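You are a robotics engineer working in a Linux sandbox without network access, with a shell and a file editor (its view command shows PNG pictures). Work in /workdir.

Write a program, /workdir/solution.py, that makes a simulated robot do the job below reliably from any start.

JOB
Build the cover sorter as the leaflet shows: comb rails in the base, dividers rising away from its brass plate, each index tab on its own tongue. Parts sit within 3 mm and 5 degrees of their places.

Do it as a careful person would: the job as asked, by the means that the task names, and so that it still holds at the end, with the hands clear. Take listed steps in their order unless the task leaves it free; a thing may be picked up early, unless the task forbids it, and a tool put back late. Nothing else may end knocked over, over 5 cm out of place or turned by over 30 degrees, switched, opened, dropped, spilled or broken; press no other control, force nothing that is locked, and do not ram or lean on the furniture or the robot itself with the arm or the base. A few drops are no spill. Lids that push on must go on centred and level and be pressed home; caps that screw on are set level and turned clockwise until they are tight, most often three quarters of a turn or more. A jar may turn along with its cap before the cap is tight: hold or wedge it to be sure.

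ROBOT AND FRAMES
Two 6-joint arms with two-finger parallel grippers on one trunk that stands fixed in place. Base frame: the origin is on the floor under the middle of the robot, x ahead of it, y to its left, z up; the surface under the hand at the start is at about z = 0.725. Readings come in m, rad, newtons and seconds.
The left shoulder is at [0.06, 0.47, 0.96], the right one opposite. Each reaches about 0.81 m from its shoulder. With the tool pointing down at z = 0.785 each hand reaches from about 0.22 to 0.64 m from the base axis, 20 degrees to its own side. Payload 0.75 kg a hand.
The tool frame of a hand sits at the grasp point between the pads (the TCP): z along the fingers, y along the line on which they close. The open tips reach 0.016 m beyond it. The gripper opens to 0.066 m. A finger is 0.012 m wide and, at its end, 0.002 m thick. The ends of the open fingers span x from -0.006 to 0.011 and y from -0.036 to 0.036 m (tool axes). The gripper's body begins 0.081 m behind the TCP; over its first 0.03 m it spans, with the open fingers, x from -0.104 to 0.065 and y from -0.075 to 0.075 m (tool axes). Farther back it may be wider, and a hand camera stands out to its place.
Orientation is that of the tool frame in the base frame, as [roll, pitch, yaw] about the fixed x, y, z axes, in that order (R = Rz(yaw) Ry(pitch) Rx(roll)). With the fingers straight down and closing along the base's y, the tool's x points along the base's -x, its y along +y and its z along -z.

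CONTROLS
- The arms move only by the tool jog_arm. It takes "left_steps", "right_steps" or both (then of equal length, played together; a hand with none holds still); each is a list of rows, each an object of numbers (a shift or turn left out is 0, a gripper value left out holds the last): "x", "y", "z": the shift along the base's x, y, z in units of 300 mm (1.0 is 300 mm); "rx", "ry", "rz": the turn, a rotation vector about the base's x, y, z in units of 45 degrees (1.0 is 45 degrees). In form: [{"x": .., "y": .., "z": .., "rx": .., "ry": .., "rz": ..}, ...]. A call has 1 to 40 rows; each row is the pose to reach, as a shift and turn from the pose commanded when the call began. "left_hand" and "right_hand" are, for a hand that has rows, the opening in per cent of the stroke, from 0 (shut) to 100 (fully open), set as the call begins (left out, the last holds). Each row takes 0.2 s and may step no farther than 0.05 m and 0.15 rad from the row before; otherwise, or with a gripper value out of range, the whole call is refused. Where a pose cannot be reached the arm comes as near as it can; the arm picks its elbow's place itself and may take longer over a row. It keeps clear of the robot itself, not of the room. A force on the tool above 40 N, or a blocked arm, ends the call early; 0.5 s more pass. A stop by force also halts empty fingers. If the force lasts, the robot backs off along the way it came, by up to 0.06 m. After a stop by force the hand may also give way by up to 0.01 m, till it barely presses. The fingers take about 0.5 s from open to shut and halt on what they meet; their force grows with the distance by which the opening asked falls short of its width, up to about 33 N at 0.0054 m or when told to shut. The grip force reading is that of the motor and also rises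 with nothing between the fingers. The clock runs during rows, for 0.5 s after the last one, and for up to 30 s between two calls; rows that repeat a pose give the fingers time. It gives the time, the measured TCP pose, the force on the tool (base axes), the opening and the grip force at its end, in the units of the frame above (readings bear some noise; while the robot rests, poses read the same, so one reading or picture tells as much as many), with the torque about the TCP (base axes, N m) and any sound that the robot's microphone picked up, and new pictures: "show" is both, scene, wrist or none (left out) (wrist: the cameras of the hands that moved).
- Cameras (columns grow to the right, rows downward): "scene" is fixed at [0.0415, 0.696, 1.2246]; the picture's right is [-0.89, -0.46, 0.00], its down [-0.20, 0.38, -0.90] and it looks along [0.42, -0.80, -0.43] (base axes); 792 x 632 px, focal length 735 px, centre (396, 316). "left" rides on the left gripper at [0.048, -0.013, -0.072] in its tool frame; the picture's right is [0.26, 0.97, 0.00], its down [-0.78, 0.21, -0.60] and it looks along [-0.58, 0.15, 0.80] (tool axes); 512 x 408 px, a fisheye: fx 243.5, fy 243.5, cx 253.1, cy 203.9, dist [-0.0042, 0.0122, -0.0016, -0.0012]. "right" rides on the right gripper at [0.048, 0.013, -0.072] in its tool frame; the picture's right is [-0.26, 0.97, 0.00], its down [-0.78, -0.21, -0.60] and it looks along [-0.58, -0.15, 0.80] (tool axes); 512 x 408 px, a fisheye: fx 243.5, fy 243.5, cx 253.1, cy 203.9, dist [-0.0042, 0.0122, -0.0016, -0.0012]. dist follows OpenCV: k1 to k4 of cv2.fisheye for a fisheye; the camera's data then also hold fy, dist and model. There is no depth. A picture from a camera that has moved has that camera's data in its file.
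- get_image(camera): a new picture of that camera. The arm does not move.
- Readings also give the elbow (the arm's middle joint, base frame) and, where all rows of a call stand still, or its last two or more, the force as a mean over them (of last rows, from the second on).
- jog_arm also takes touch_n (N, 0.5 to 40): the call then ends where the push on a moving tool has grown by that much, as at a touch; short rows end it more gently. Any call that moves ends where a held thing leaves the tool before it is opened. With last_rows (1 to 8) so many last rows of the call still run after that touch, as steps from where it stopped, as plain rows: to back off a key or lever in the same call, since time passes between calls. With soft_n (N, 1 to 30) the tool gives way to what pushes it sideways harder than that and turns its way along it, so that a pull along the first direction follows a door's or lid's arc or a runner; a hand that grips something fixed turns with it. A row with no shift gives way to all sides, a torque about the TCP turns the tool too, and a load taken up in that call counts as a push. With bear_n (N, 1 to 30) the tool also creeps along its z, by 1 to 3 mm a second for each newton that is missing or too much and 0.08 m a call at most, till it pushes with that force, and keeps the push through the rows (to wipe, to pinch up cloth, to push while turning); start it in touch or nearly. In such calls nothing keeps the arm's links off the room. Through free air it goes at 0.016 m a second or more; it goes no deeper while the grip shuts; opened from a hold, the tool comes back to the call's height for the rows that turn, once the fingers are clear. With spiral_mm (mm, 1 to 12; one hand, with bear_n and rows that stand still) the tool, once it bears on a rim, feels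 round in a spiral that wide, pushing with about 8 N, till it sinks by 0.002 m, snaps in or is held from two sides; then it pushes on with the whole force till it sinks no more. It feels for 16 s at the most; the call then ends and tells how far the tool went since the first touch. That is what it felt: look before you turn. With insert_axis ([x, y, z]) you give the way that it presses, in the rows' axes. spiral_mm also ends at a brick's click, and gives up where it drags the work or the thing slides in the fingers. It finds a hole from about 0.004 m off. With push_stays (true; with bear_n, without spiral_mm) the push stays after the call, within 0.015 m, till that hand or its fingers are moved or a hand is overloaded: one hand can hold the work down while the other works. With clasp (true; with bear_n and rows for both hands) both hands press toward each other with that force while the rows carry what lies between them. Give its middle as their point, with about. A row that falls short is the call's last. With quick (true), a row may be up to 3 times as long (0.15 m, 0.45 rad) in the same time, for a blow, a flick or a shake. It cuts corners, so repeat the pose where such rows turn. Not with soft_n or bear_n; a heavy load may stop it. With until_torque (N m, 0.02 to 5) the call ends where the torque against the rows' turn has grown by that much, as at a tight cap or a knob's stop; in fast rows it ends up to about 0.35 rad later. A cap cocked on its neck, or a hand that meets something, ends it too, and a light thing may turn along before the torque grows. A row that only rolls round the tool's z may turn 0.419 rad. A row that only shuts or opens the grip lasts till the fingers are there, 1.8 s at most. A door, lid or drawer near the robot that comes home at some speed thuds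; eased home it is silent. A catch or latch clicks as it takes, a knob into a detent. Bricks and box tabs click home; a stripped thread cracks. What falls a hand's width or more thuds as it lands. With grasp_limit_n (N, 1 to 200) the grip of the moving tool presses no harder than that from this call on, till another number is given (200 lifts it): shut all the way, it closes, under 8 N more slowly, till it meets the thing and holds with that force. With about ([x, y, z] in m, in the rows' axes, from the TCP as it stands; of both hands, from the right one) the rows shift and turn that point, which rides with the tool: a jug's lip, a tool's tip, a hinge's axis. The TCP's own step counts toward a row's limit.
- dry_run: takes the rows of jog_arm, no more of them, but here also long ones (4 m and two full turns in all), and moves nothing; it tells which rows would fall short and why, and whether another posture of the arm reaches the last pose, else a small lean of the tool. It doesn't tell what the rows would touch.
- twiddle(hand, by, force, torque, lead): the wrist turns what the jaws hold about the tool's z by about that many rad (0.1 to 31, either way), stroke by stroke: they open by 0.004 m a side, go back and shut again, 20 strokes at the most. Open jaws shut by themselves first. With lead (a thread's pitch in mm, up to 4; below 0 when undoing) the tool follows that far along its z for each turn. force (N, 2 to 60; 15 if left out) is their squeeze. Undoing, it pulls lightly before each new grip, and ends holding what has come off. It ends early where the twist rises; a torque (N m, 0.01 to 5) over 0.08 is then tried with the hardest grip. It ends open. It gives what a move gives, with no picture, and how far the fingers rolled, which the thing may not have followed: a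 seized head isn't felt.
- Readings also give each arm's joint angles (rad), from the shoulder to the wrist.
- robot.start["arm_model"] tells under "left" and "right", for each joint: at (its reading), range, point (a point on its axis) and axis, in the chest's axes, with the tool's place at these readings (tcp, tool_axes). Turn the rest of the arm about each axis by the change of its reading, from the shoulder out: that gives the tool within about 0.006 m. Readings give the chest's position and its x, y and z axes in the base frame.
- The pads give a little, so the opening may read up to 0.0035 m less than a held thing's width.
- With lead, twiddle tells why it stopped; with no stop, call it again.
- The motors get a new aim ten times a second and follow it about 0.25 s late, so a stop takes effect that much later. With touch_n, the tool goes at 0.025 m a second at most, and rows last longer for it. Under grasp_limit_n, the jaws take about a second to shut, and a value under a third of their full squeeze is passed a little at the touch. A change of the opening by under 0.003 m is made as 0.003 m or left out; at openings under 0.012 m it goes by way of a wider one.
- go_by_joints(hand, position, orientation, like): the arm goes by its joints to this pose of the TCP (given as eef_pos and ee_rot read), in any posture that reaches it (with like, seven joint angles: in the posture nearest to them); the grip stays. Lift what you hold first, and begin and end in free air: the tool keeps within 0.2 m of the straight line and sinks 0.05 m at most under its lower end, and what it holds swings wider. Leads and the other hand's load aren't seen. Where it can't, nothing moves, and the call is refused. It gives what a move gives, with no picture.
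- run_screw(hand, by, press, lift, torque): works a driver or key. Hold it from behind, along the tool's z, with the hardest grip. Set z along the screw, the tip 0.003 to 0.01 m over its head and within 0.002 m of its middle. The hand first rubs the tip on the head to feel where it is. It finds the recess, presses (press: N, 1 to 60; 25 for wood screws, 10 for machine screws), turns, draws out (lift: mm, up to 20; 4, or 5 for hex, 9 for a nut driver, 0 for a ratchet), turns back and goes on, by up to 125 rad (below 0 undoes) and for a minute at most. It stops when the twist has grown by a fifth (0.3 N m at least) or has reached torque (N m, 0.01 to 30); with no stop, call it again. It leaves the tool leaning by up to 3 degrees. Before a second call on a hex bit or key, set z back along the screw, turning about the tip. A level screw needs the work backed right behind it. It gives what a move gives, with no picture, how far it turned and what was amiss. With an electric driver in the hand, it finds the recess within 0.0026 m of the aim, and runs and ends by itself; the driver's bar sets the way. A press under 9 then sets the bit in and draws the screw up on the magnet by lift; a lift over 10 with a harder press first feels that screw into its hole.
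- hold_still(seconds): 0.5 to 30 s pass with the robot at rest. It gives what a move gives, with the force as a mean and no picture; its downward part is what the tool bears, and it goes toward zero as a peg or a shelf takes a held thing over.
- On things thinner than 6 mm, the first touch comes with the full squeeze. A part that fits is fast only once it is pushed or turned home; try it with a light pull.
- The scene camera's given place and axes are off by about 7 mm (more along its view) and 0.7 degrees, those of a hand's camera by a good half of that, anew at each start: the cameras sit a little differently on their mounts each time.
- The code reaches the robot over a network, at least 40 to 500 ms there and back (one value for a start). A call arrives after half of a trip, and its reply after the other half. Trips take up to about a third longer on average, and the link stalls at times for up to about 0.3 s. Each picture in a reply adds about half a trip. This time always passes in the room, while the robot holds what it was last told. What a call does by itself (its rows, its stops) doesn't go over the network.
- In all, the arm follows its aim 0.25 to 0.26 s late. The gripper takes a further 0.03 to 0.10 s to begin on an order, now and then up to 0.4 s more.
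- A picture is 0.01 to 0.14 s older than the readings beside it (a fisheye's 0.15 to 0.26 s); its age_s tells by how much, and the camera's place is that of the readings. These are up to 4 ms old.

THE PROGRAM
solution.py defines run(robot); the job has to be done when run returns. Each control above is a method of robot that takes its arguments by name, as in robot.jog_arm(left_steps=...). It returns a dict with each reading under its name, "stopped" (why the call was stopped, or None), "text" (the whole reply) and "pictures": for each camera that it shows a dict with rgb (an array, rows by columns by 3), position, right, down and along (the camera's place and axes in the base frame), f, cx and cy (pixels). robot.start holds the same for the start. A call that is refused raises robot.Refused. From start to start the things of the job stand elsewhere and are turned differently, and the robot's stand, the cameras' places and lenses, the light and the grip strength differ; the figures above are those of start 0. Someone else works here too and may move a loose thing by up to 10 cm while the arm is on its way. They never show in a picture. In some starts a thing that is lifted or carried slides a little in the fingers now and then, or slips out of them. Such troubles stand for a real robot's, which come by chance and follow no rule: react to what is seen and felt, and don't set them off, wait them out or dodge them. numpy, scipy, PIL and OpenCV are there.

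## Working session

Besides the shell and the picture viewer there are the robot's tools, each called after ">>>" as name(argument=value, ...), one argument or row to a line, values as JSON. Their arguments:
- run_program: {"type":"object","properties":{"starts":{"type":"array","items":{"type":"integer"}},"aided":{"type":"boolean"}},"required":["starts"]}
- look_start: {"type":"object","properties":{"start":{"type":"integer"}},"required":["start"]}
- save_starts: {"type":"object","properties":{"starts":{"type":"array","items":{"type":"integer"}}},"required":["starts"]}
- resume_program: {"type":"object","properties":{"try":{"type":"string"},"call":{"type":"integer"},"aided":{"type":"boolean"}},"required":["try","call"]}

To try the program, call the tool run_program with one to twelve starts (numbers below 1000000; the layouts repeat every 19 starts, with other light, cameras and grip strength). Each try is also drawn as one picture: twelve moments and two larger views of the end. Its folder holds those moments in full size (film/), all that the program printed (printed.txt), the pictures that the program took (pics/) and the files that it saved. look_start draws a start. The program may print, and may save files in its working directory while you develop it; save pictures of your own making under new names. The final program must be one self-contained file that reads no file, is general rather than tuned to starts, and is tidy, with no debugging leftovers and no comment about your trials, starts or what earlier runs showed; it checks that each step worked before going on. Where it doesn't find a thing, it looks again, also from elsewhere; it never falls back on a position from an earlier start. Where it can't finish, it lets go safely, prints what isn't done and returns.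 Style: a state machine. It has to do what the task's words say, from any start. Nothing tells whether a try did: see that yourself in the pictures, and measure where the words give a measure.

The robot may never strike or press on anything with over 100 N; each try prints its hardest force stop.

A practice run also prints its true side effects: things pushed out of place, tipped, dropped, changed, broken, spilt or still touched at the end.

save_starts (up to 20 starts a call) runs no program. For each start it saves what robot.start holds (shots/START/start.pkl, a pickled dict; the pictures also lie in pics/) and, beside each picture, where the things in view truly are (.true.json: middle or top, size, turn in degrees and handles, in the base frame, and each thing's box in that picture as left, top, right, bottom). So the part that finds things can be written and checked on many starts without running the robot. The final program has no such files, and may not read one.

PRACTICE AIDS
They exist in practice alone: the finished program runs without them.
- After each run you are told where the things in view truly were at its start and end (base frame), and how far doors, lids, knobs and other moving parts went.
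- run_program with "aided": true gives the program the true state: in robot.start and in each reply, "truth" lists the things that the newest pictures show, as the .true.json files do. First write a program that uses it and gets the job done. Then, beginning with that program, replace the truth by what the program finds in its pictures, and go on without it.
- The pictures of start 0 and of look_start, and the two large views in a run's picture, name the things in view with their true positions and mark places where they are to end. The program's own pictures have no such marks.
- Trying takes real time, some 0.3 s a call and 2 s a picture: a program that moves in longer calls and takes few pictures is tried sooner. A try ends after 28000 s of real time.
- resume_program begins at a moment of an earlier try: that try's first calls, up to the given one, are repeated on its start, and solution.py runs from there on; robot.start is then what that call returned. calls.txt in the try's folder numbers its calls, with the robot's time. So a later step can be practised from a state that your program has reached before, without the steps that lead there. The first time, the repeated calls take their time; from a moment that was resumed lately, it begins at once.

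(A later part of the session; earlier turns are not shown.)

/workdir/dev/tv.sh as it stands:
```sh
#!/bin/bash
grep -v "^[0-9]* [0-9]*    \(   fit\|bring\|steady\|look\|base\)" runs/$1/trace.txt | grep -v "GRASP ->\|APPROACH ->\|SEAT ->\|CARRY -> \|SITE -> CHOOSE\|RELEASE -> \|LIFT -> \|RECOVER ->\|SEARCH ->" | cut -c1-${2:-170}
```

>>> run_program(
  starts=[106,108,109,110,111,112],
  aided=true,
)

```text
start 106: the program ran to its end; ended at 1551 s after 675 calls; force stops 0; side effects: none; picture: runs/027_start106/film.png
truly, at the start (base frame, m): sorter base middle [0.505, -0.04, 0.735], turned 170.0 degrees; comb rail middle [0.433, 0.185, 0.759], turned -18.0 degrees; comb rail middle [0.42, 0.143, 0.759], turned -18.0 degrees; plywood divider middle [0.383, -0.29, 0.763], turned -95.0 degrees; plywood divider middle [0.345, -0.286, 0.773], turned -95.0 degrees; red index tab middle [0.492, 0.341, 0.738], turned 66.0 degrees; plywood divider middle [0.459, -0.296, 0.779], turned -95.0 degrees; orange index tab middle [0.579, 0.17, 0.738], turned 170.0 degrees; plywood divider middle [0.535, -0.302, 0.784], turned -95.0 degrees; yellow index tab middle [0.54, 0.269, 0.738], turned -79.0 degrees; plywood divider middle [0.421, -0.293, 0.79], turned -95.0 degrees; green index tab middle [0.451, 0.405, 0.738], turned -104.0 degrees; plywood divider middle [0.573, -0.305, 0.795], turned -95.0 degrees; blue index tab middle [0.346, 0.319, 0.738], turned 11.0 degrees; plywood divider middle [0.497, -0.299, 0.801], turned -95.0 degrees; purple index tab middle [0.379, 0.279, 0.738], turned 37.0 degrees
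truly, at the end (base frame, m): sorter base middle [0.4, -0.03, 0.735], turned -179.0 degrees; comb rail middle [0.312, -0.032, 0.761], turned 91.0 degrees; comb rail middle [0.488, -0.029, 0.761], turned 91.0 degrees; plywood divider middle [0.399, 0.054, 0.773], turned -179.0 degrees; plywood divider middle [0.399, 0.026, 0.783], turned -179.0 degrees; red index tab middle [0.469, 0.027, 0.825], turned -179.0 degrees; plywood divider middle [0.4, -0.003, 0.789], turned -179.0 degrees; orange index tab middle [0.442, -0.002, 0.836], turned -179.0 degrees; plywood divider middle [0.399, -0.031, 0.794], turned -179.0 degrees; yellow index tab middle [0.413, -0.03, 0.847], turned -180.0 degrees; plywood divider middle [0.4, -0.059, 0.8], turned -179.0 degrees; green index tab middle [0.386, -0.059, 0.858], turned 1.0 degrees; plywood divider middle [0.4, -0.087, 0.805], turned -179.0 degrees; blue index tab middle [0.359, -0.087, 0.869], turned -179.0 degrees; plywood divider middle [0.401, -0.115, 0.811], turned -179.0 degrees; purple index tab middle [0.332, -0.115, 0.88], turned -179.0 degrees
carry: the divider 6 has slipped out of the fingers
lift: the divider 1 has slipped out of the fingers
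wall 2608 cpu 239 MB 429

start 108: the program ran to its end; ended at 1192 s after 633 calls; force stops 0; side effects: none; picture: runs/027_start108/film.png
truly, at the start (base frame, m): sorter base middle [0.458, -0.057, 0.735], turned -88.0 degrees; comb rail middle [0.444, 0.197, 0.759], turned 13.0 degrees; comb rail middle [0.454, 0.154, 0.759], turned 13.0 degrees; plywood divider middle [0.339, -0.344, 0.763], turned -81.0 degrees; plywood divider middle [0.302, -0.349, 0.773], turned -81.0 degrees; red index tab middle [0.602, 0.114, 0.738], turned -101.0 degrees; plywood divider middle [0.414, -0.332, 0.779], turned -81.0 degrees; orange index tab middle [0.601, 0.205, 0.738], turned 43.0 degrees; plywood divider middle [0.489, -0.32, 0.784], turned -81.0 degrees; yellow index tab middle [0.488, 0.374, 0.738], turned 59.0 degrees; plywood divider middle [0.377, -0.338, 0.79], turned -81.0 degrees; green index tab middle [0.494, 0.313, 0.738], turned -8.0 degrees; plywood divider middle [0.527, -0.315, 0.795], turned -81.0 degrees; blue index tab middle [0.546, 0.364, 0.738], turned 81.0 degrees; plywood divider middle [0.452, -0.326, 0.801], turned -81.0 degrees; purple index tab middle [0.291, -0.035, 0.738], turned -114.0 degrees
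truly, at the end (base frame, m): sorter base middle [0.37, 0.005, 0.735], turned -92.0 degrees; comb rail middle [0.374, 0.094, 0.761], turned 178.0 degrees; comb rail middle [0.367, -0.082, 0.761], turned -2.0 degrees; plywood divider middle [0.287, 0.009, 0.773], turned -92.0 degrees; plywood divider middle [0.314, 0.008, 0.783], turned -92.0 degrees; red index tab middle [0.317, 0.078, 0.825], turned -92.0 degrees; plywood divider middle [0.342, 0.007, 0.789], turned -92.0 degrees; orange index tab middle [0.344, 0.048, 0.836], turned -92.0 degrees; plywood divider middle [0.37, 0.006, 0.794], turned -92.0 degrees; yellow index tab middle [0.371, 0.019, 0.847], turned -92.0 degrees; plywood divider middle [0.398, 0.005, 0.8], turned -92.0 degrees; green index tab middle [0.397, -0.009, 0.858], turned 88.0 degrees; plywood divider middle [0.426, 0.004, 0.805], turned -92.0 degrees; blue index tab middle [0.424, -0.038, 0.869], turned 88.0 degrees; plywood divider middle [0.454, 0.002, 0.811], turned -92.0 degrees; purple index tab middle [0.451, -0.068, 0.88], turned -92.0 degrees
wall 2283 cpu 224 MB 318

start 109: the program ran to its end; ended at 1373 s after 691 calls; force stops 0; side effects: none; picture: runs/027_start109/film.png
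truly, at the start (base frame, m): sorter base middle [0.381, -0.093, 0.735], turned -86.0 degrees; comb rail middle [0.39, 0.122, 0.759], turned -7.0 degrees; comb rail middle [0.385, 0.078, 0.759], turned -7.0 degrees; plywood divider middle [0.319, -0.349, 0.763], turned -92.0 degrees; plywood divider middle [0.281, -0.348, 0.773], turned -92.0 degrees; red index tab middle [0.327, 0.22, 0.738], turned -94.0 degrees; plywood divider middle [0.395, -0.351, 0.779], turned -92.0 degrees; orange index tab middle [0.578, 0.282, 0.738], turned 115.0 degrees; plywood divider middle [0.471, -0.353, 0.784], turned -92.0 degrees; yellow index tab middle [0.363, 0.231, 0.738], turned 104.0 degrees; plywood divider middle [0.357, -0.35, 0.79], turned -92.0 degrees; green index tab middle [0.482, 0.308, 0.738], turned -166.0 degrees; plywood divider middle [0.509, -0.354, 0.795], turned -92.0 degrees; blue index tab middle [0.468, 0.183, 0.738], turned 94.0 degrees; plywood divider middle [0.433, -0.352, 0.801], turned -92.0 degrees; purple index tab middle [0.4, 0.317, 0.738], turned 116.0 degrees
truly, at the end (base frame, m): sorter base middle [0.383, -0.094, 0.735], turned -86.0 degrees; comb rail middle [0.376, -0.006, 0.761], turned -176.0 degrees; comb rail middle [0.389, -0.182, 0.761], turned -176.0 degrees; plywood divider middle [0.299, -0.1, 0.773], turned 94.0 degrees; plywood divider middle [0.327, -0.099, 0.783], turned -86.0 degrees; red index tab middle [0.322, -0.029, 0.825], turned 94.0 degrees; plywood divider middle [0.355, -0.096, 0.789], turned -86.0 degrees; orange index tab middle [0.351, -0.055, 0.836], turned 94.0 degrees; plywood divider middle [0.383, -0.094, 0.794], turned -86.0 degrees; yellow index tab middle [0.382, -0.081, 0.847], turned -86.0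 degrees; plywood divider middle [0.411, -0.092, 0.8], turned -86.0 degrees; green index tab middle [0.411, -0.106, 0.858], turned 94.0 degrees; plywood divider middle [0.438, -0.089, 0.805], turned -86.0 degrees; blue index tab middle [0.441, -0.131, 0.869], turned -85.0 degrees; plywood divider middle [0.466, -0.087, 0.811], turned -86.0 degrees; purple index tab middle [0.472, -0.157, 0.88], turned 95.0 degrees
lift: the divider 2 has slipped out of the fingers
wall 2527 cpu 251 MB 409

start 110: the program ran to its end; ended at 1696 s after 750 calls; force stops 0; side effects: none; picture: runs/027_start110/film.png
truly, at the start (base frame, m): sorter base middle [0.494, -0.064, 0.735], turned -88.0 degrees; comb rail middle [0.414, 0.148, 0.759], turned -9.0 degrees; comb rail middle [0.407, 0.104, 0.759], turned -9.0 degrees; plywood divider middle [0.344, -0.313, 0.763], turned -98.0 degrees; plywood divider middle [0.307, -0.307, 0.773], turned -98.0 degrees; red index tab middle [0.481, 0.385, 0.738], turned 67.0 degrees; plywood divider middle [0.42, -0.324, 0.779], turned -98.0 degrees; orange index tab middle [0.301, 0.231, 0.738], turned 128.0 degrees; plywood divider middle [0.495, -0.334, 0.784], turned -98.0 degrees; yellow index tab middle [0.469, 0.232, 0.738], turned -7.0 degrees; plywood divider middle [0.382, -0.318, 0.79], turned -98.0 degrees; green index tab middle [0.48, 0.295, 0.738], turned -38.0 degrees; plywood divider middle [0.532, -0.34, 0.795], turned -98.0 degrees; blue index tab middle [0.402, 0.253, 0.738], turned 162.0 degrees; plywood divider middle [0.457, -0.329, 0.801], turned -98.0 degrees; purple index tab middle [0.572, 0.325, 0.738], turned -81.0 degrees
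truly, at the end (base frame, m): sorter base middle [0.42, -0.077, 0.735], turned -87.0 degrees; comb rail middle [0.426, -0.165, 0.761], turned 3.0 degrees; comb rail middle [0.416, 0.011, 0.761], turned 3.0 degrees; plywood divider middle [0.337, -0.082, 0.773], turned -87.0 degrees; plywood divider middle [0.365, -0.08, 0.783], turned -87.0 degrees; red index tab middle [0.361, -0.01, 0.825], turned -87.0 degrees; plywood divider middle [0.392, -0.079, 0.789], turned -87.0 degrees; orange index tab middle [0.39, -0.037, 0.836], turned -87.0 degrees; plywood divider middle [0.421, -0.077, 0.794], turned -87.0 degrees; yellow index tab middle [0.419, -0.063, 0.847], turned 93.0 degrees; plywood divider middle [0.448, -0.075, 0.8], turned -87.0 degrees; green index tab middle [0.449, -0.089, 0.858], turned 93.0 degrees; plywood divider middle [0.476, -0.074, 0.805], turned -87.0 degrees; blue index tab middle [0.479, -0.115, 0.869], turned -87.0 degrees; plywood divider middle [0.504, -0.072, 0.811], turned -87.0 degrees; purple index tab middle [0.508, -0.142, 0.88], turned 94.0 degrees
carry: the rail rack is not where it should be
survey: the comb rail has slipped out of the fingers
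wall 2968 cpu 285 MB 411

start 111: the program ran to its end; ended at 1329 s after 635 calls; force stops 0; side effects: none; picture: runs/027_start111/film.png
truly, at the start (base frame, m): sorter base middle [0.374, -0.041, 0.735], turned -174.0 degrees; comb rail middle [0.41, 0.234, 0.759], turned 25.0 degrees; comb rail middle [0.429, 0.195, 0.759], turned 25.0 degrees; plywood divider middle [0.394, -0.29, 0.763], turned -108.0 degrees; plywood divider middle [0.358, -0.278, 0.773], turned -108.0 degrees; red index tab middle [0.438, 0.333, 0.738], turned 49.0 degrees; plywood divider middle [0.466, -0.313, 0.779], turned -108.0 degrees; orange index tab middle [0.378, 0.409, 0.738], turned 65.0 degrees; plywood divider middle [0.539, -0.336, 0.784], turned -108.0 degrees; yellow index tab middle [0.536, -0.087, 0.738], turned 30.0 degrees; plywood divider middle [0.43, -0.301, 0.79], turned -108.0 degrees; green index tab middle [0.61, 0.24, 0.738], turned -126.0 degrees; plywood divider middle [0.575, -0.348, 0.795], turned -108.0 degrees; blue index tab middle [0.641, 0.429, 0.738], turned -160.0 degrees; plywood divider middle [0.503, -0.325, 0.801], turned -108.0 degrees; purple index tab middle [0.309, 0.136, 0.738], turned -86.0 degrees
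truly, at the end (base frame, m): sorter base middle [0.375, -0.042, 0.735], turned -173.0 degrees; comb rail middle [0.462, -0.031, 0.761], turned 97.0 degrees; comb rail middle [0.287, -0.052, 0.761], turned 97.0 degrees; plywood divider middle [0.365, 0.042, 0.773], turned -173.0 degrees; plywood divider middle [0.368, 0.014, 0.783], turned -173.0 degrees; red index tab middle [0.437, 0.022, 0.825], turned 6.0 degrees; plywood divider middle [0.371, -0.014, 0.789], turned -173.0 degrees; orange index tab middle [0.413, -0.009, 0.836], turned -173.0 degrees; plywood divider middle [0.375, -0.042, 0.794], turned -173.0 degrees; yellow index tab middle [0.389, -0.04, 0.847], turned -173.0 degrees; plywood divider middle [0.378, -0.069, 0.8], turned -173.0 degrees; green index tab middle [0.365, -0.071, 0.858], turned -173.0 degrees; plywood divider middle [0.381, -0.097, 0.805], turned -173.0 degrees; blue index tab middle [0.339, -0.102, 0.869], turned -173.0 degrees; plywood divider middle [0.385, -0.125, 0.811], turned -173.0 degrees; purple index tab middle [0.316, -0.133, 0.88], turned 6.0 degrees
wall 2347 cpu 205 MB 343

start 112: the program ran to its end; ended at 1229 s after 634 calls; force stops 0; side effects: none; picture: runs/027_start112/film.png
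truly, at the start (base frame, m): sorter base middle [0.5, -0.06, 0.735], turned -2.0 degrees; comb rail middle [0.429, 0.185, 0.759], turned -8.0 degrees; comb rail middle [0.423, 0.142, 0.759], turned -8.0 degrees; plywood divider middle [0.34, -0.333, 0.763], turned -81.0 degrees; plywood divider middle [0.302, -0.339, 0.773], turned -81.0 degrees; red index tab middle [0.359, 0.019, 0.738], turned -51.0 degrees; plywood divider middle [0.415, -0.321, 0.779], turned -81.0 degrees; orange index tab middle [0.567, 0.103, 0.738], turned -26.0 degrees; plywood divider middle [0.49, -0.309, 0.784], turned -81.0 degrees; yellow index tab middle [0.421, 0.307, 0.738], turned 82.0 degrees; plywood divider middle [0.377, -0.327, 0.79], turned -81.0 degrees; green index tab middle [0.612, 0.278, 0.738], turned -27.0 degrees; plywood divider middle [0.527, -0.303, 0.795], turned -81.0 degrees; blue index tab middle [0.267, 0.225, 0.738], turned -76.0 degrees; plywood divider middle [0.452, -0.315, 0.801], turned -81.0 degrees; purple index tab middle [0.487, 0.281, 0.738], turned 137.0 degrees
truly, at the end (base frame, m): sorter base middle [0.381, -0.014, 0.735], turned -2.0 degrees; comb rail middle [0.468, -0.017, 0.761], turned 88.0 degrees; comb rail middle [0.292, -0.012, 0.761], turned -92.0 degrees; plywood divider middle [0.378, -0.098, 0.773], turned -2.0 degrees; plywood divider middle [0.378, -0.071, 0.783], turned -2.0 degrees; red index tab middle [0.308, -0.068, 0.825], turned 178.0 degrees; plywood divider middle [0.379, -0.042, 0.789], turned -2.0 degrees; orange index tab middle [0.337, -0.041, 0.836], turned 178.0 degrees; plywood divider middle [0.38, -0.014, 0.794], turned -2.0 degrees; yellow index tab middle [0.366, -0.014, 0.847], turned -2.0 degrees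; plywood divider middle [0.381, 0.014, 0.8], turned -2.0 degrees; green index tab middle [0.395, 0.013, 0.858], turned -2.0 degrees; plywood divider middle [0.382, 0.042, 0.805], turned -2.0 degrees; blue index tab middle [0.424, 0.04, 0.869], turned -2.0 degrees; plywood divider middle [0.383, 0.07, 0.811], turned -2.0 degrees; purple index tab middle [0.453, 0.068, 0.88], turned 179.0 degrees
wall 2224 cpu 211 MB 320
```

```bash
cd /workdir; python dev/judge.py runs/027_*; cat dev/judge.py; dev/tv.sh runs/027_start110 | head -80
```

```text
runs/027_start106 OK div3:1.5/0 div5:1.4/0 div4:1.1/0 maxtilt 0
runs/027_start108 OK div5:1.3/0 blu5:1.2/0 gre4:1.2/0 maxtilt 0
runs/027_start109 OK blu5:1.2/0 div5:1.1/0 gre4:1.0/0 maxtilt 0
runs/027_start110 OK div3:1.1/0 rai-1:1.1/0 div1:1.1/0 maxtilt 0
runs/027_start111 OK blu5:1.1/0 div5:1.0/0 pur6:0.9/0 maxtilt 0
runs/027_start112 OK div1:1.8/0 red1:1.4/0 ora2:1.2/0 maxtilt 0
# final truth (last sightings in an aided log) against the nominal places on the true base
exec(open('/workdir/dev/dv.py').read())
def judge(things):
    base=[t for t in things if 'base' in t['name']][0]; out=[]; worst=0
    def nominal(B):
        N={('rail',s):(transform(B,(s*GROOVE_X,0,.036))) for s in(-1,1)}
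        for k in range(7):
            H=DIVIDER_HEIGHTS[k]+(TONGUE_HEIGHT if k else 0); N['divider',k]=transform(B,(0,(k-3)*SLOT_PITCH,.02+H/2))
            if k: N[TAB_COLOURS[k],k]=transform(B,(TONGUE_X[k],(k-3)*SLOT_PITCH,.02+DIVIDER_HEIGHTS[k]+.013))
        return N
    best=None
    for dy in np.radians(np.linspace(-.6,.6,13)):
        B=upright(*base['centre'][:2],TABLE_Z,np.radians(base['yaw'])+dy); rows=[]
        for (key,k),p in nominal(B).items():
            C=[t for t in things if key in t['name']]
            if not C: rows.append((99,key,k,0)); continue
            t=min(C,key=lambda t:np.linalg.norm(t['centre']-p)); rows.append((1000*np.linalg.norm(t['centre']-p),key,k,t.get('tilt',0)))
        s=sum(min(r[0],5)**2 for r in rows)
        if best is None or s<best[0]: best=(s,rows)
    rows=best[1]
    return ('OK ' if max(r[0] for r in rows)<3 else 'BAD ')+' '.join('%s%d:%.1f/%d'%(r[1][:3],r[2],r[0],r[3]) for r in sorted(rows,reverse=True)[:3])+' maxtilt %d'%max(r[3] for r in rows)
if __name__=='__main__':
  for run in sys.argv[1:]:
    L=load(run.split('/')[-1]); T={}
    for e in L[-12:]:
        for t in e[2].get('truth') or []:
            T[(t['name'],round(t['size'][2]*100),tuple(np.round(np.array(t['centre'])*50)) if 'rail' in t['name'] else 0)]=t
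    print(run,judge(list(T.values())) if T else 'no truth'); del Lgrep: runs/runs/027_start110/trace.txt: No such file or directory
```

View /workdir/runs/027_start110/film.png

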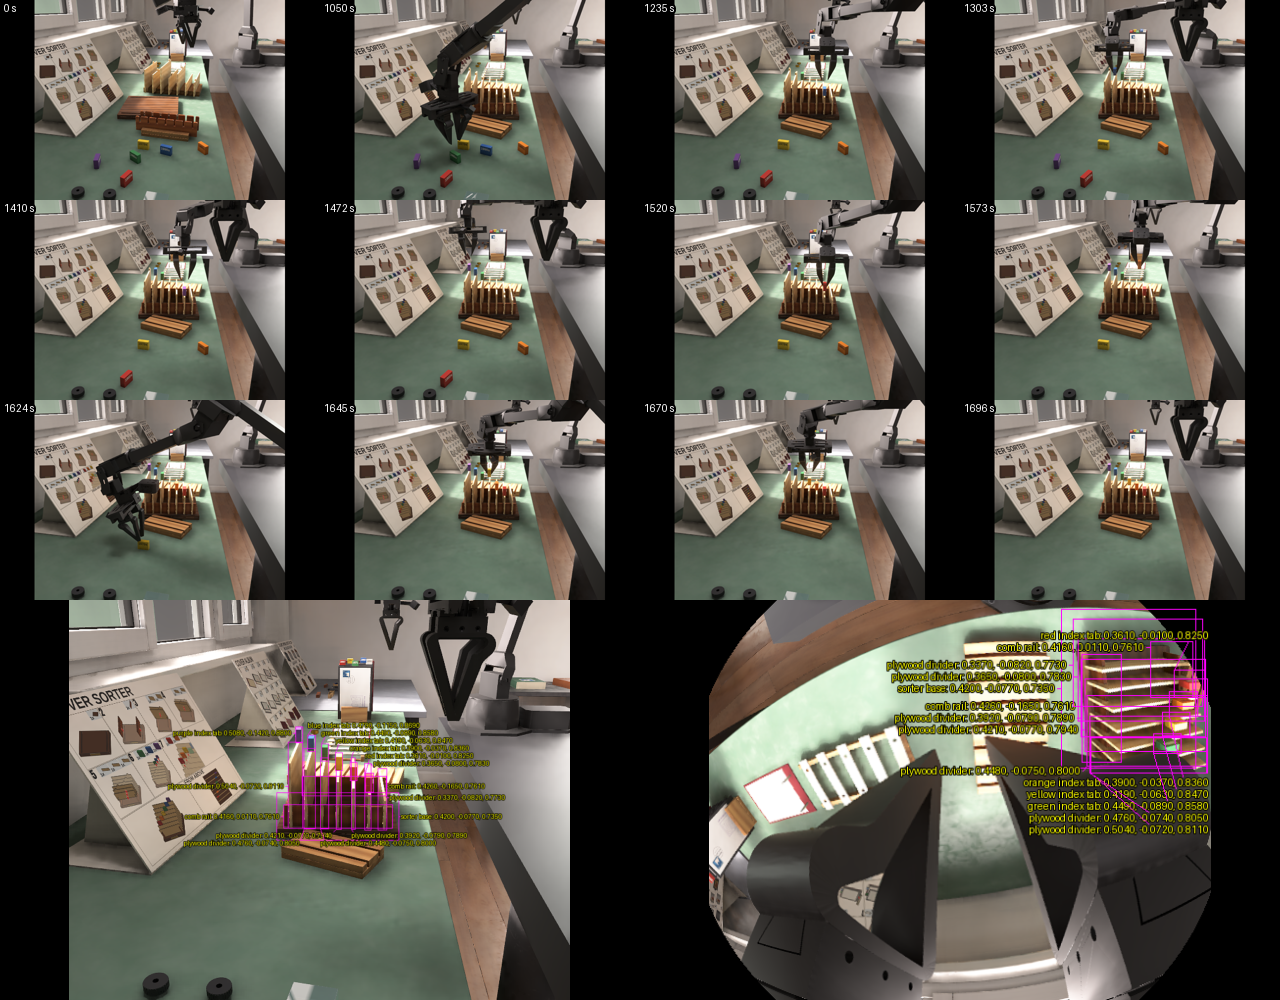

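```bash
cd /workdir; cat dev/tv.sh; dev/tv.sh 027_start110 | head -70; grep -n "rail rack is not" -B25 -A30 runs/027_start110/trace.txt | cut -c1-220 | head -120
```

```text
#!/bin/bash
grep -v "^[0-9]* [0-9]*    \(   fit\|bring\|steady\|look\|base\)" runs/$1/trace.txt | grep -v "GRASP ->\|APPROACH ->\|SEAT ->\|CARRY -> \|SITE -> CHOOSE\|RELEASE -> \|LIFT -> \|RECOVER ->\|SEARCH ->" | cut -c1-${2:-170}
21 43 SURVEY -> SEARCH base [495.8 -67.8 725.0] -88.2
21 43 SITE -> APPROACH base left grip [-98.2 -41.1 30.6][ 0.    0.17 -0.98] cost 0.5 home False goal [420.8 -79.8 725.0] -88
50 140 SLIDE -> SITE base [421.0 -79.6 724.8] -87.0
50 140 CHOOSE -> APPROACH comb rail left grip [-19.3 0.0 43.4][ 0.34  0.   -0.94] cost 1.7 home False goal [416.3 8.3 736.6] 3
62 174 CARRY TROUBLE Trouble('the rail rack is not where it should be')
64 178 SURVEY TROUBLE Trouble('the comb rail has slipped out of the fingers')
85 225 SURVEY -> SEARCH base [421.9 -79.6 724.8] -86.9
94 271    search comb rail [413.9 20.2 777.2] True [0.85 0.86 0.86 0.33 0.32] [415.7 13.3 745.3] up [0. 0. 1.]
94 271 CHOOSE -> APPROACH comb rail right grip [-19.3 0.0 43.4][ 0.34  0.   -0.94] cost 0.1 home True goal [427.1 -167.2 737.0] 3
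125 342 CHOOSE -> APPROACH comb rail left grip [-19.3 0.0 43.4][ 0.34  0.   -0.94] cost 0.1 home True goal [417.7 9.0 736.9] 3
160 422 CHOOSE -> APPROACH divider 7 right grip [19.3 -0.0 117.4][-0.34  0.   -0.94] cost 0.1 home True goal [506.6 -74.9 744.8] -87
205 513 CHOOSE -> APPROACH divider 6 right grip [18.0 -0.0 107.7][-0.09  0.   -1.  ] cost 0.9 home True goal [478.8 -75.7 744.9] -87
265 621 CHOOSE -> APPROACH divider 5 right grip [10.0 0.0 96.7][ 0.09  0.   -1.  ] cost 0.9 home True goal [450.8 -78.0 744.9] -87
306 704 CHOOSE -> APPROACH divider 4 right grip [-18.0 0.0 85.7][ 0.09  0.   -1.  ] cost 0.8 home True goal [422.6 -80.2 744.7] -86
346 782 CHOOSE -> APPROACH divider 3 right grip [18.0 -0.0 74.7][-0.09  0.   -1.  ] cost 0.8 home True goal [394.8 -80.8 744.7] -87
386 865 CHOOSE -> APPROACH divider 2 right grip [10.0 0.0 63.7][ 0.09  0.   -1.  ] cost 0.8 home True goal [366.9 -82.1 744.7] -87
429 950 CHOOSE -> APPROACH divider 1 right grip [-18.0 0.0 52.7][ 0.09  0.   -1.  ] cost 0.7 home True goal [338.6 -83.5 744.7] -87
470 1029 CHOOSE -> APPROACH green tab left grip [-3.5 0.0 23.0][ 0.  0. -1.] cost 1.5 home False goal [362.9 -11.8 811.7] -87
502 1107 CHOOSE -> APPROACH green tab right grip [-3.5 0.0 23.0][ 0.  0. -1.] cost 0.0 home True goal [451.3 -91.3 845.4] -87
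528 1169 CHOOSE -> APPROACH blue tab left grip [3.5 -0.0 23.0][ 0.  0. -1.] cost 1.5 home False goal [362.5 -11.8 812.0] 93
554 1235 CHOOSE -> APPROACH blue tab right grip [-3.5 0.0 23.0][ 0.  0. -1.] cost 0.0 home True goal [480.9 -117.7 856.4] -87
591 1314 CHOOSE -> APPROACH purple tab left grip [-3.5 0.0 23.0][ 0.  0. -1.] cost 1.6 home False goal [362.6 -11.5 812.0] -87
622 1390 CHOOSE -> APPROACH purple tab right grip [4.0 -0.0 22.7][-0.09  0.   -1.  ] cost 0.0 home True goal [510.2 -144.0 867.5] -87
661 1472 CHOOSE -> APPROACH red tab left grip [-3.5 0.0 23.0][ 0.  0. -1.] cost 0.0 home True goal [362.5 -12.4 811.8] -87
691 1542 CHOOSE -> APPROACH orange tab left grip [-4.5 0.0 22.3][ 0.17  0.   -0.98] cost 0.3 home True goal [392.0 -38.8 823.1] -87
718 1604 CHOOSE -> APPROACH yellow tab left grip [0.6 -0.0 23.9][ 0.42 -0.   -0.91] cost 1.2 home True goal [421.7 -65.1 834.2] -87
744 1670 CHOOSE -> INSPECT 
749 1689 INSPECT -> FINISH 
750 1696 FINISH -> DONE 
37-25 94       fit railR:100/65+s81/93 drack:95/26+s95/63 rail:95/148+s85/215 rail:96/113+s85/238 d1:s80/21 d2:s76/30 d3:100/26 d5:s79/22 d6:s80/21 d7:70/20 red:s96/51 orange:s98/51 yellow:s97/45 green:s98/51 blue:s95/45
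38-27 98       fit railR:95/66+s80/93 drack:s86/30 rail:97/146+s87/189 rail:85/21+s84/238 d2:s94/19 d6:s96/30 red:s96/51 orange:s98/51 yellow:s95/45 green:s96/51 blue:s95/45 purple:s93/43 base:92/268+s89/184
39-28 100 APPROACH -> GRASP tool off [-0.3 -0.3 0.6] [0.4 -2.0 -0.1] w 18.0
40-29 102 GRASP -> SLIDE tool off [-0.2 -0.4 0.6] [1.2 -2.0 -0.1] w 13.3
41-33 108       fit railR:100/72+s80/93 rail:97/113+s86/191 rail:s82/234 d2:s99/14 d4:s95/21 d6:s95/69 red:s96/51 orange:s100/51 yellow:s98/45 green:s96/51 blue:s95/45 purple:s95/43 base:93/207+s90/131
42-33 108    base [478.1 -68.6 724.8] -86.6 hand [430.9 27.5 754.9] w 13.4
43-37 116       fit railR:100/72+s80/93 drack:s91/12 rail:95/80+s85/186 rail:s81/238 d4:s86/54 d6:s90/70 d7:s100/27 red:s96/51 orange:s100/51 yellow:s96/45 green:s96/51 blue:s95/45 purple:s95/43 base:89/206+s94/121
44-37 116    base [452.3 -74.3 724.8] -86.9 hand [405.4 22.2 755.0] w 13.4
45-41 124       fit railR:100/72+s80/93 drack:s88/18 rail:97/51+s86/196 rail:s82/238 d4:s83/56 d6:s88/70 d7:s97/63 red:s92/51 orange:s98/51 yellow:s95/45 green:s98/51 blue:s96/45 purple:s95/43 base:89/213+s95/118
46-41 124    base [431.5 -77.5 724.9] -87.0 hand [384.5 19.1 755.1] w 13.4
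47-45 130       fit railR:100/72+s82/93 drack:s94/19 rail:96/29+s85/198 rail:s82/238 d1:100/13 d3:s86/17 d4:s85/56 d6:s89/70 d7:s90/74 red:s98/51 orange:s100/51 yellow:s95/45 green:s96/51 blue:s95/45 purple:s93/43 base:8
48-45 130    base [421.7 -80.2 724.8] -87.1 hand [375.0 16.5 755.3] w 13.4
49-47 134       fit railR:100/71+s80/93 drack:s90/20 rail:96/24+s84/198 rail:s82/238 d1:100/15 d3:s84/16 d4:s87/56 d6:s90/70 d7:s90/74 red:s94/51 orange:s100/51 yellow:s97/45 green:s98/51 blue:s95/45 purple:s93/43 base:9
50-47 134    base [420.9 -80.2 724.8] -87.2 hand [374.2 16.5 755.4] w 13.3
51-50 140       fit railR:98/99+s82/93 drack:100/27+s91/62 rail:94/137+s83/216 rail:89/66+s83/238 d1:100/35 d2:s66/12 d3:s73/20 d4:s89/56 d5:74/31+s88/9 d6:s90/70 d7:s90/66 red:s96/51 orange:88/9+s98/51 yellow:s96/45 gre
52-50 140 SLIDE -> SITE base [421.0 -79.6 724.8] -87.0
53-50 140 SITE -> CHOOSE 
54-50 140 CHOOSE -> APPROACH comb rail left grip [-19.3 0.0 43.4][ 0.34  0.   -0.94] cost 1.7 home False goal [416.3 8.3 736.6] 3
55-52 151       fit railR:92/448+s84/540 base:80/230+s97/145 rail:95/163+s86/209 red:s94/51 orange:s100/51 yellow:94/39+s95/45 green:100/18+s98/51 blue:100/39+s95/45 purple:s95/43 rail:89/229+s84/238
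56-54 156       fit railR:94/474+s85/500 base:74/168+s98/116 rail:92/161+s86/181 red:s94/51 orange:s98/51 yellow:100/52+s98/45 green:100/11+s98/51 blue:94/52+s95/45 purple:s93/43 rail:95/242+s85/226
57-57 161 APPROACH -> GRASP tool off [-0.7 -0.5 0.7] [-1.1 0.5 1.9] w 18.3
58-58 163 GRASP -> LIFT tool off [0.0 -0.0 0.6] [0.0 3.5 -0.0] w 5.1
59-60 166       fit base:79/207+s97/67 railR:100/59+s84/110 rail:91/184+s96/52 red:s98/51 orange:s96/51 yellow:97/48+s97/45 green:95/21+s98/51 blue:100/42+s95/45 purple:s93/43 rail:95/148+s82/240
60-60 166 LIFT -> CARRY tool off [-0.4 -0.1 0.6] [3.9 0.2 -2.8] w 5.1
61-62 174       fit railR:17/117+s20/110 drack:88/37+s96/53 rail:11/167+s30/234 d1:s91/12 d2:s81/18 d3:84/33+s84/22 d4:s86/56 d5:92/40 d6:s92/70 d7:83/20+s82/49 red:s96/51 orange:83/12+s100/51 yellow:s97/45 green:s98/51 
62:62 174 CARRY TROUBLE Trouble('the rail rack is not where it should be')
63-63 176 RECOVER -> SURVEY 
64-64 178 SURVEY TROUBLE Trouble('the comb rail has slipped out of the fingers')
65-66 182 RECOVER -> SURVEY 
66-84 225       fit base:87/194
67-84 225       fit base:83/197
68-84 225       fit base:81/201
69-84 225       fit base:62/169
70-84 225       fit base:100/129
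71-84 225       fit base:83/92
72-84 225       fit 
73-84 225       fit 
74-84 225       fit railR:97/87 rail:90/95
75-84 225       fit railR:96/89 rail:84/94
76-84 225       fit railR:98/68 rail:81/134
77-84 225       fit railR:100/34 rail:98/57
78-84 225       fit railR:95/54 rail:84/71
79-84 225       fit 
80-84 225       fit railR:94/17
81-84 225       fit 
82-84 225       fit drack:91/51 d1:95/66 d2:86/96 d3:97/73 d4:100/52 d5:100/102 d6:100/44 d7:99/105
83-84 225       fit drack:76/56 d1:95/66 d2:71/80 d3:80/71 d4:97/72 d5:64/80 d6:95/69 d7:96/97
84-84 225       fit drack:93/68 d1:92/71 d2:90/82 d3:90/77 d5:90/85 d7:84/40
85-84 225       fit 
86-84 225       fit 
87-84 225       fit 
88-84 225       fit 
89-84 225       fit 
90-84 225       fit base:87/194 railR:96/54 drack:93/68 rail:83/71 d1:92/71 d2:90/82 d3:90/77 d5:89/86 d7:86/40
91-84 225       fit base:85/193 railR:98/87 rail:90/95 orange:100/11 yellow:93/15 green:100/13 blue:100/15
92-84 225       fit base:81/201 drack:91/51 d1:95/66 d2:84/96 d3:98/73 d4:100/52 d5:100/102 d6:97/44 d7:99/105
```

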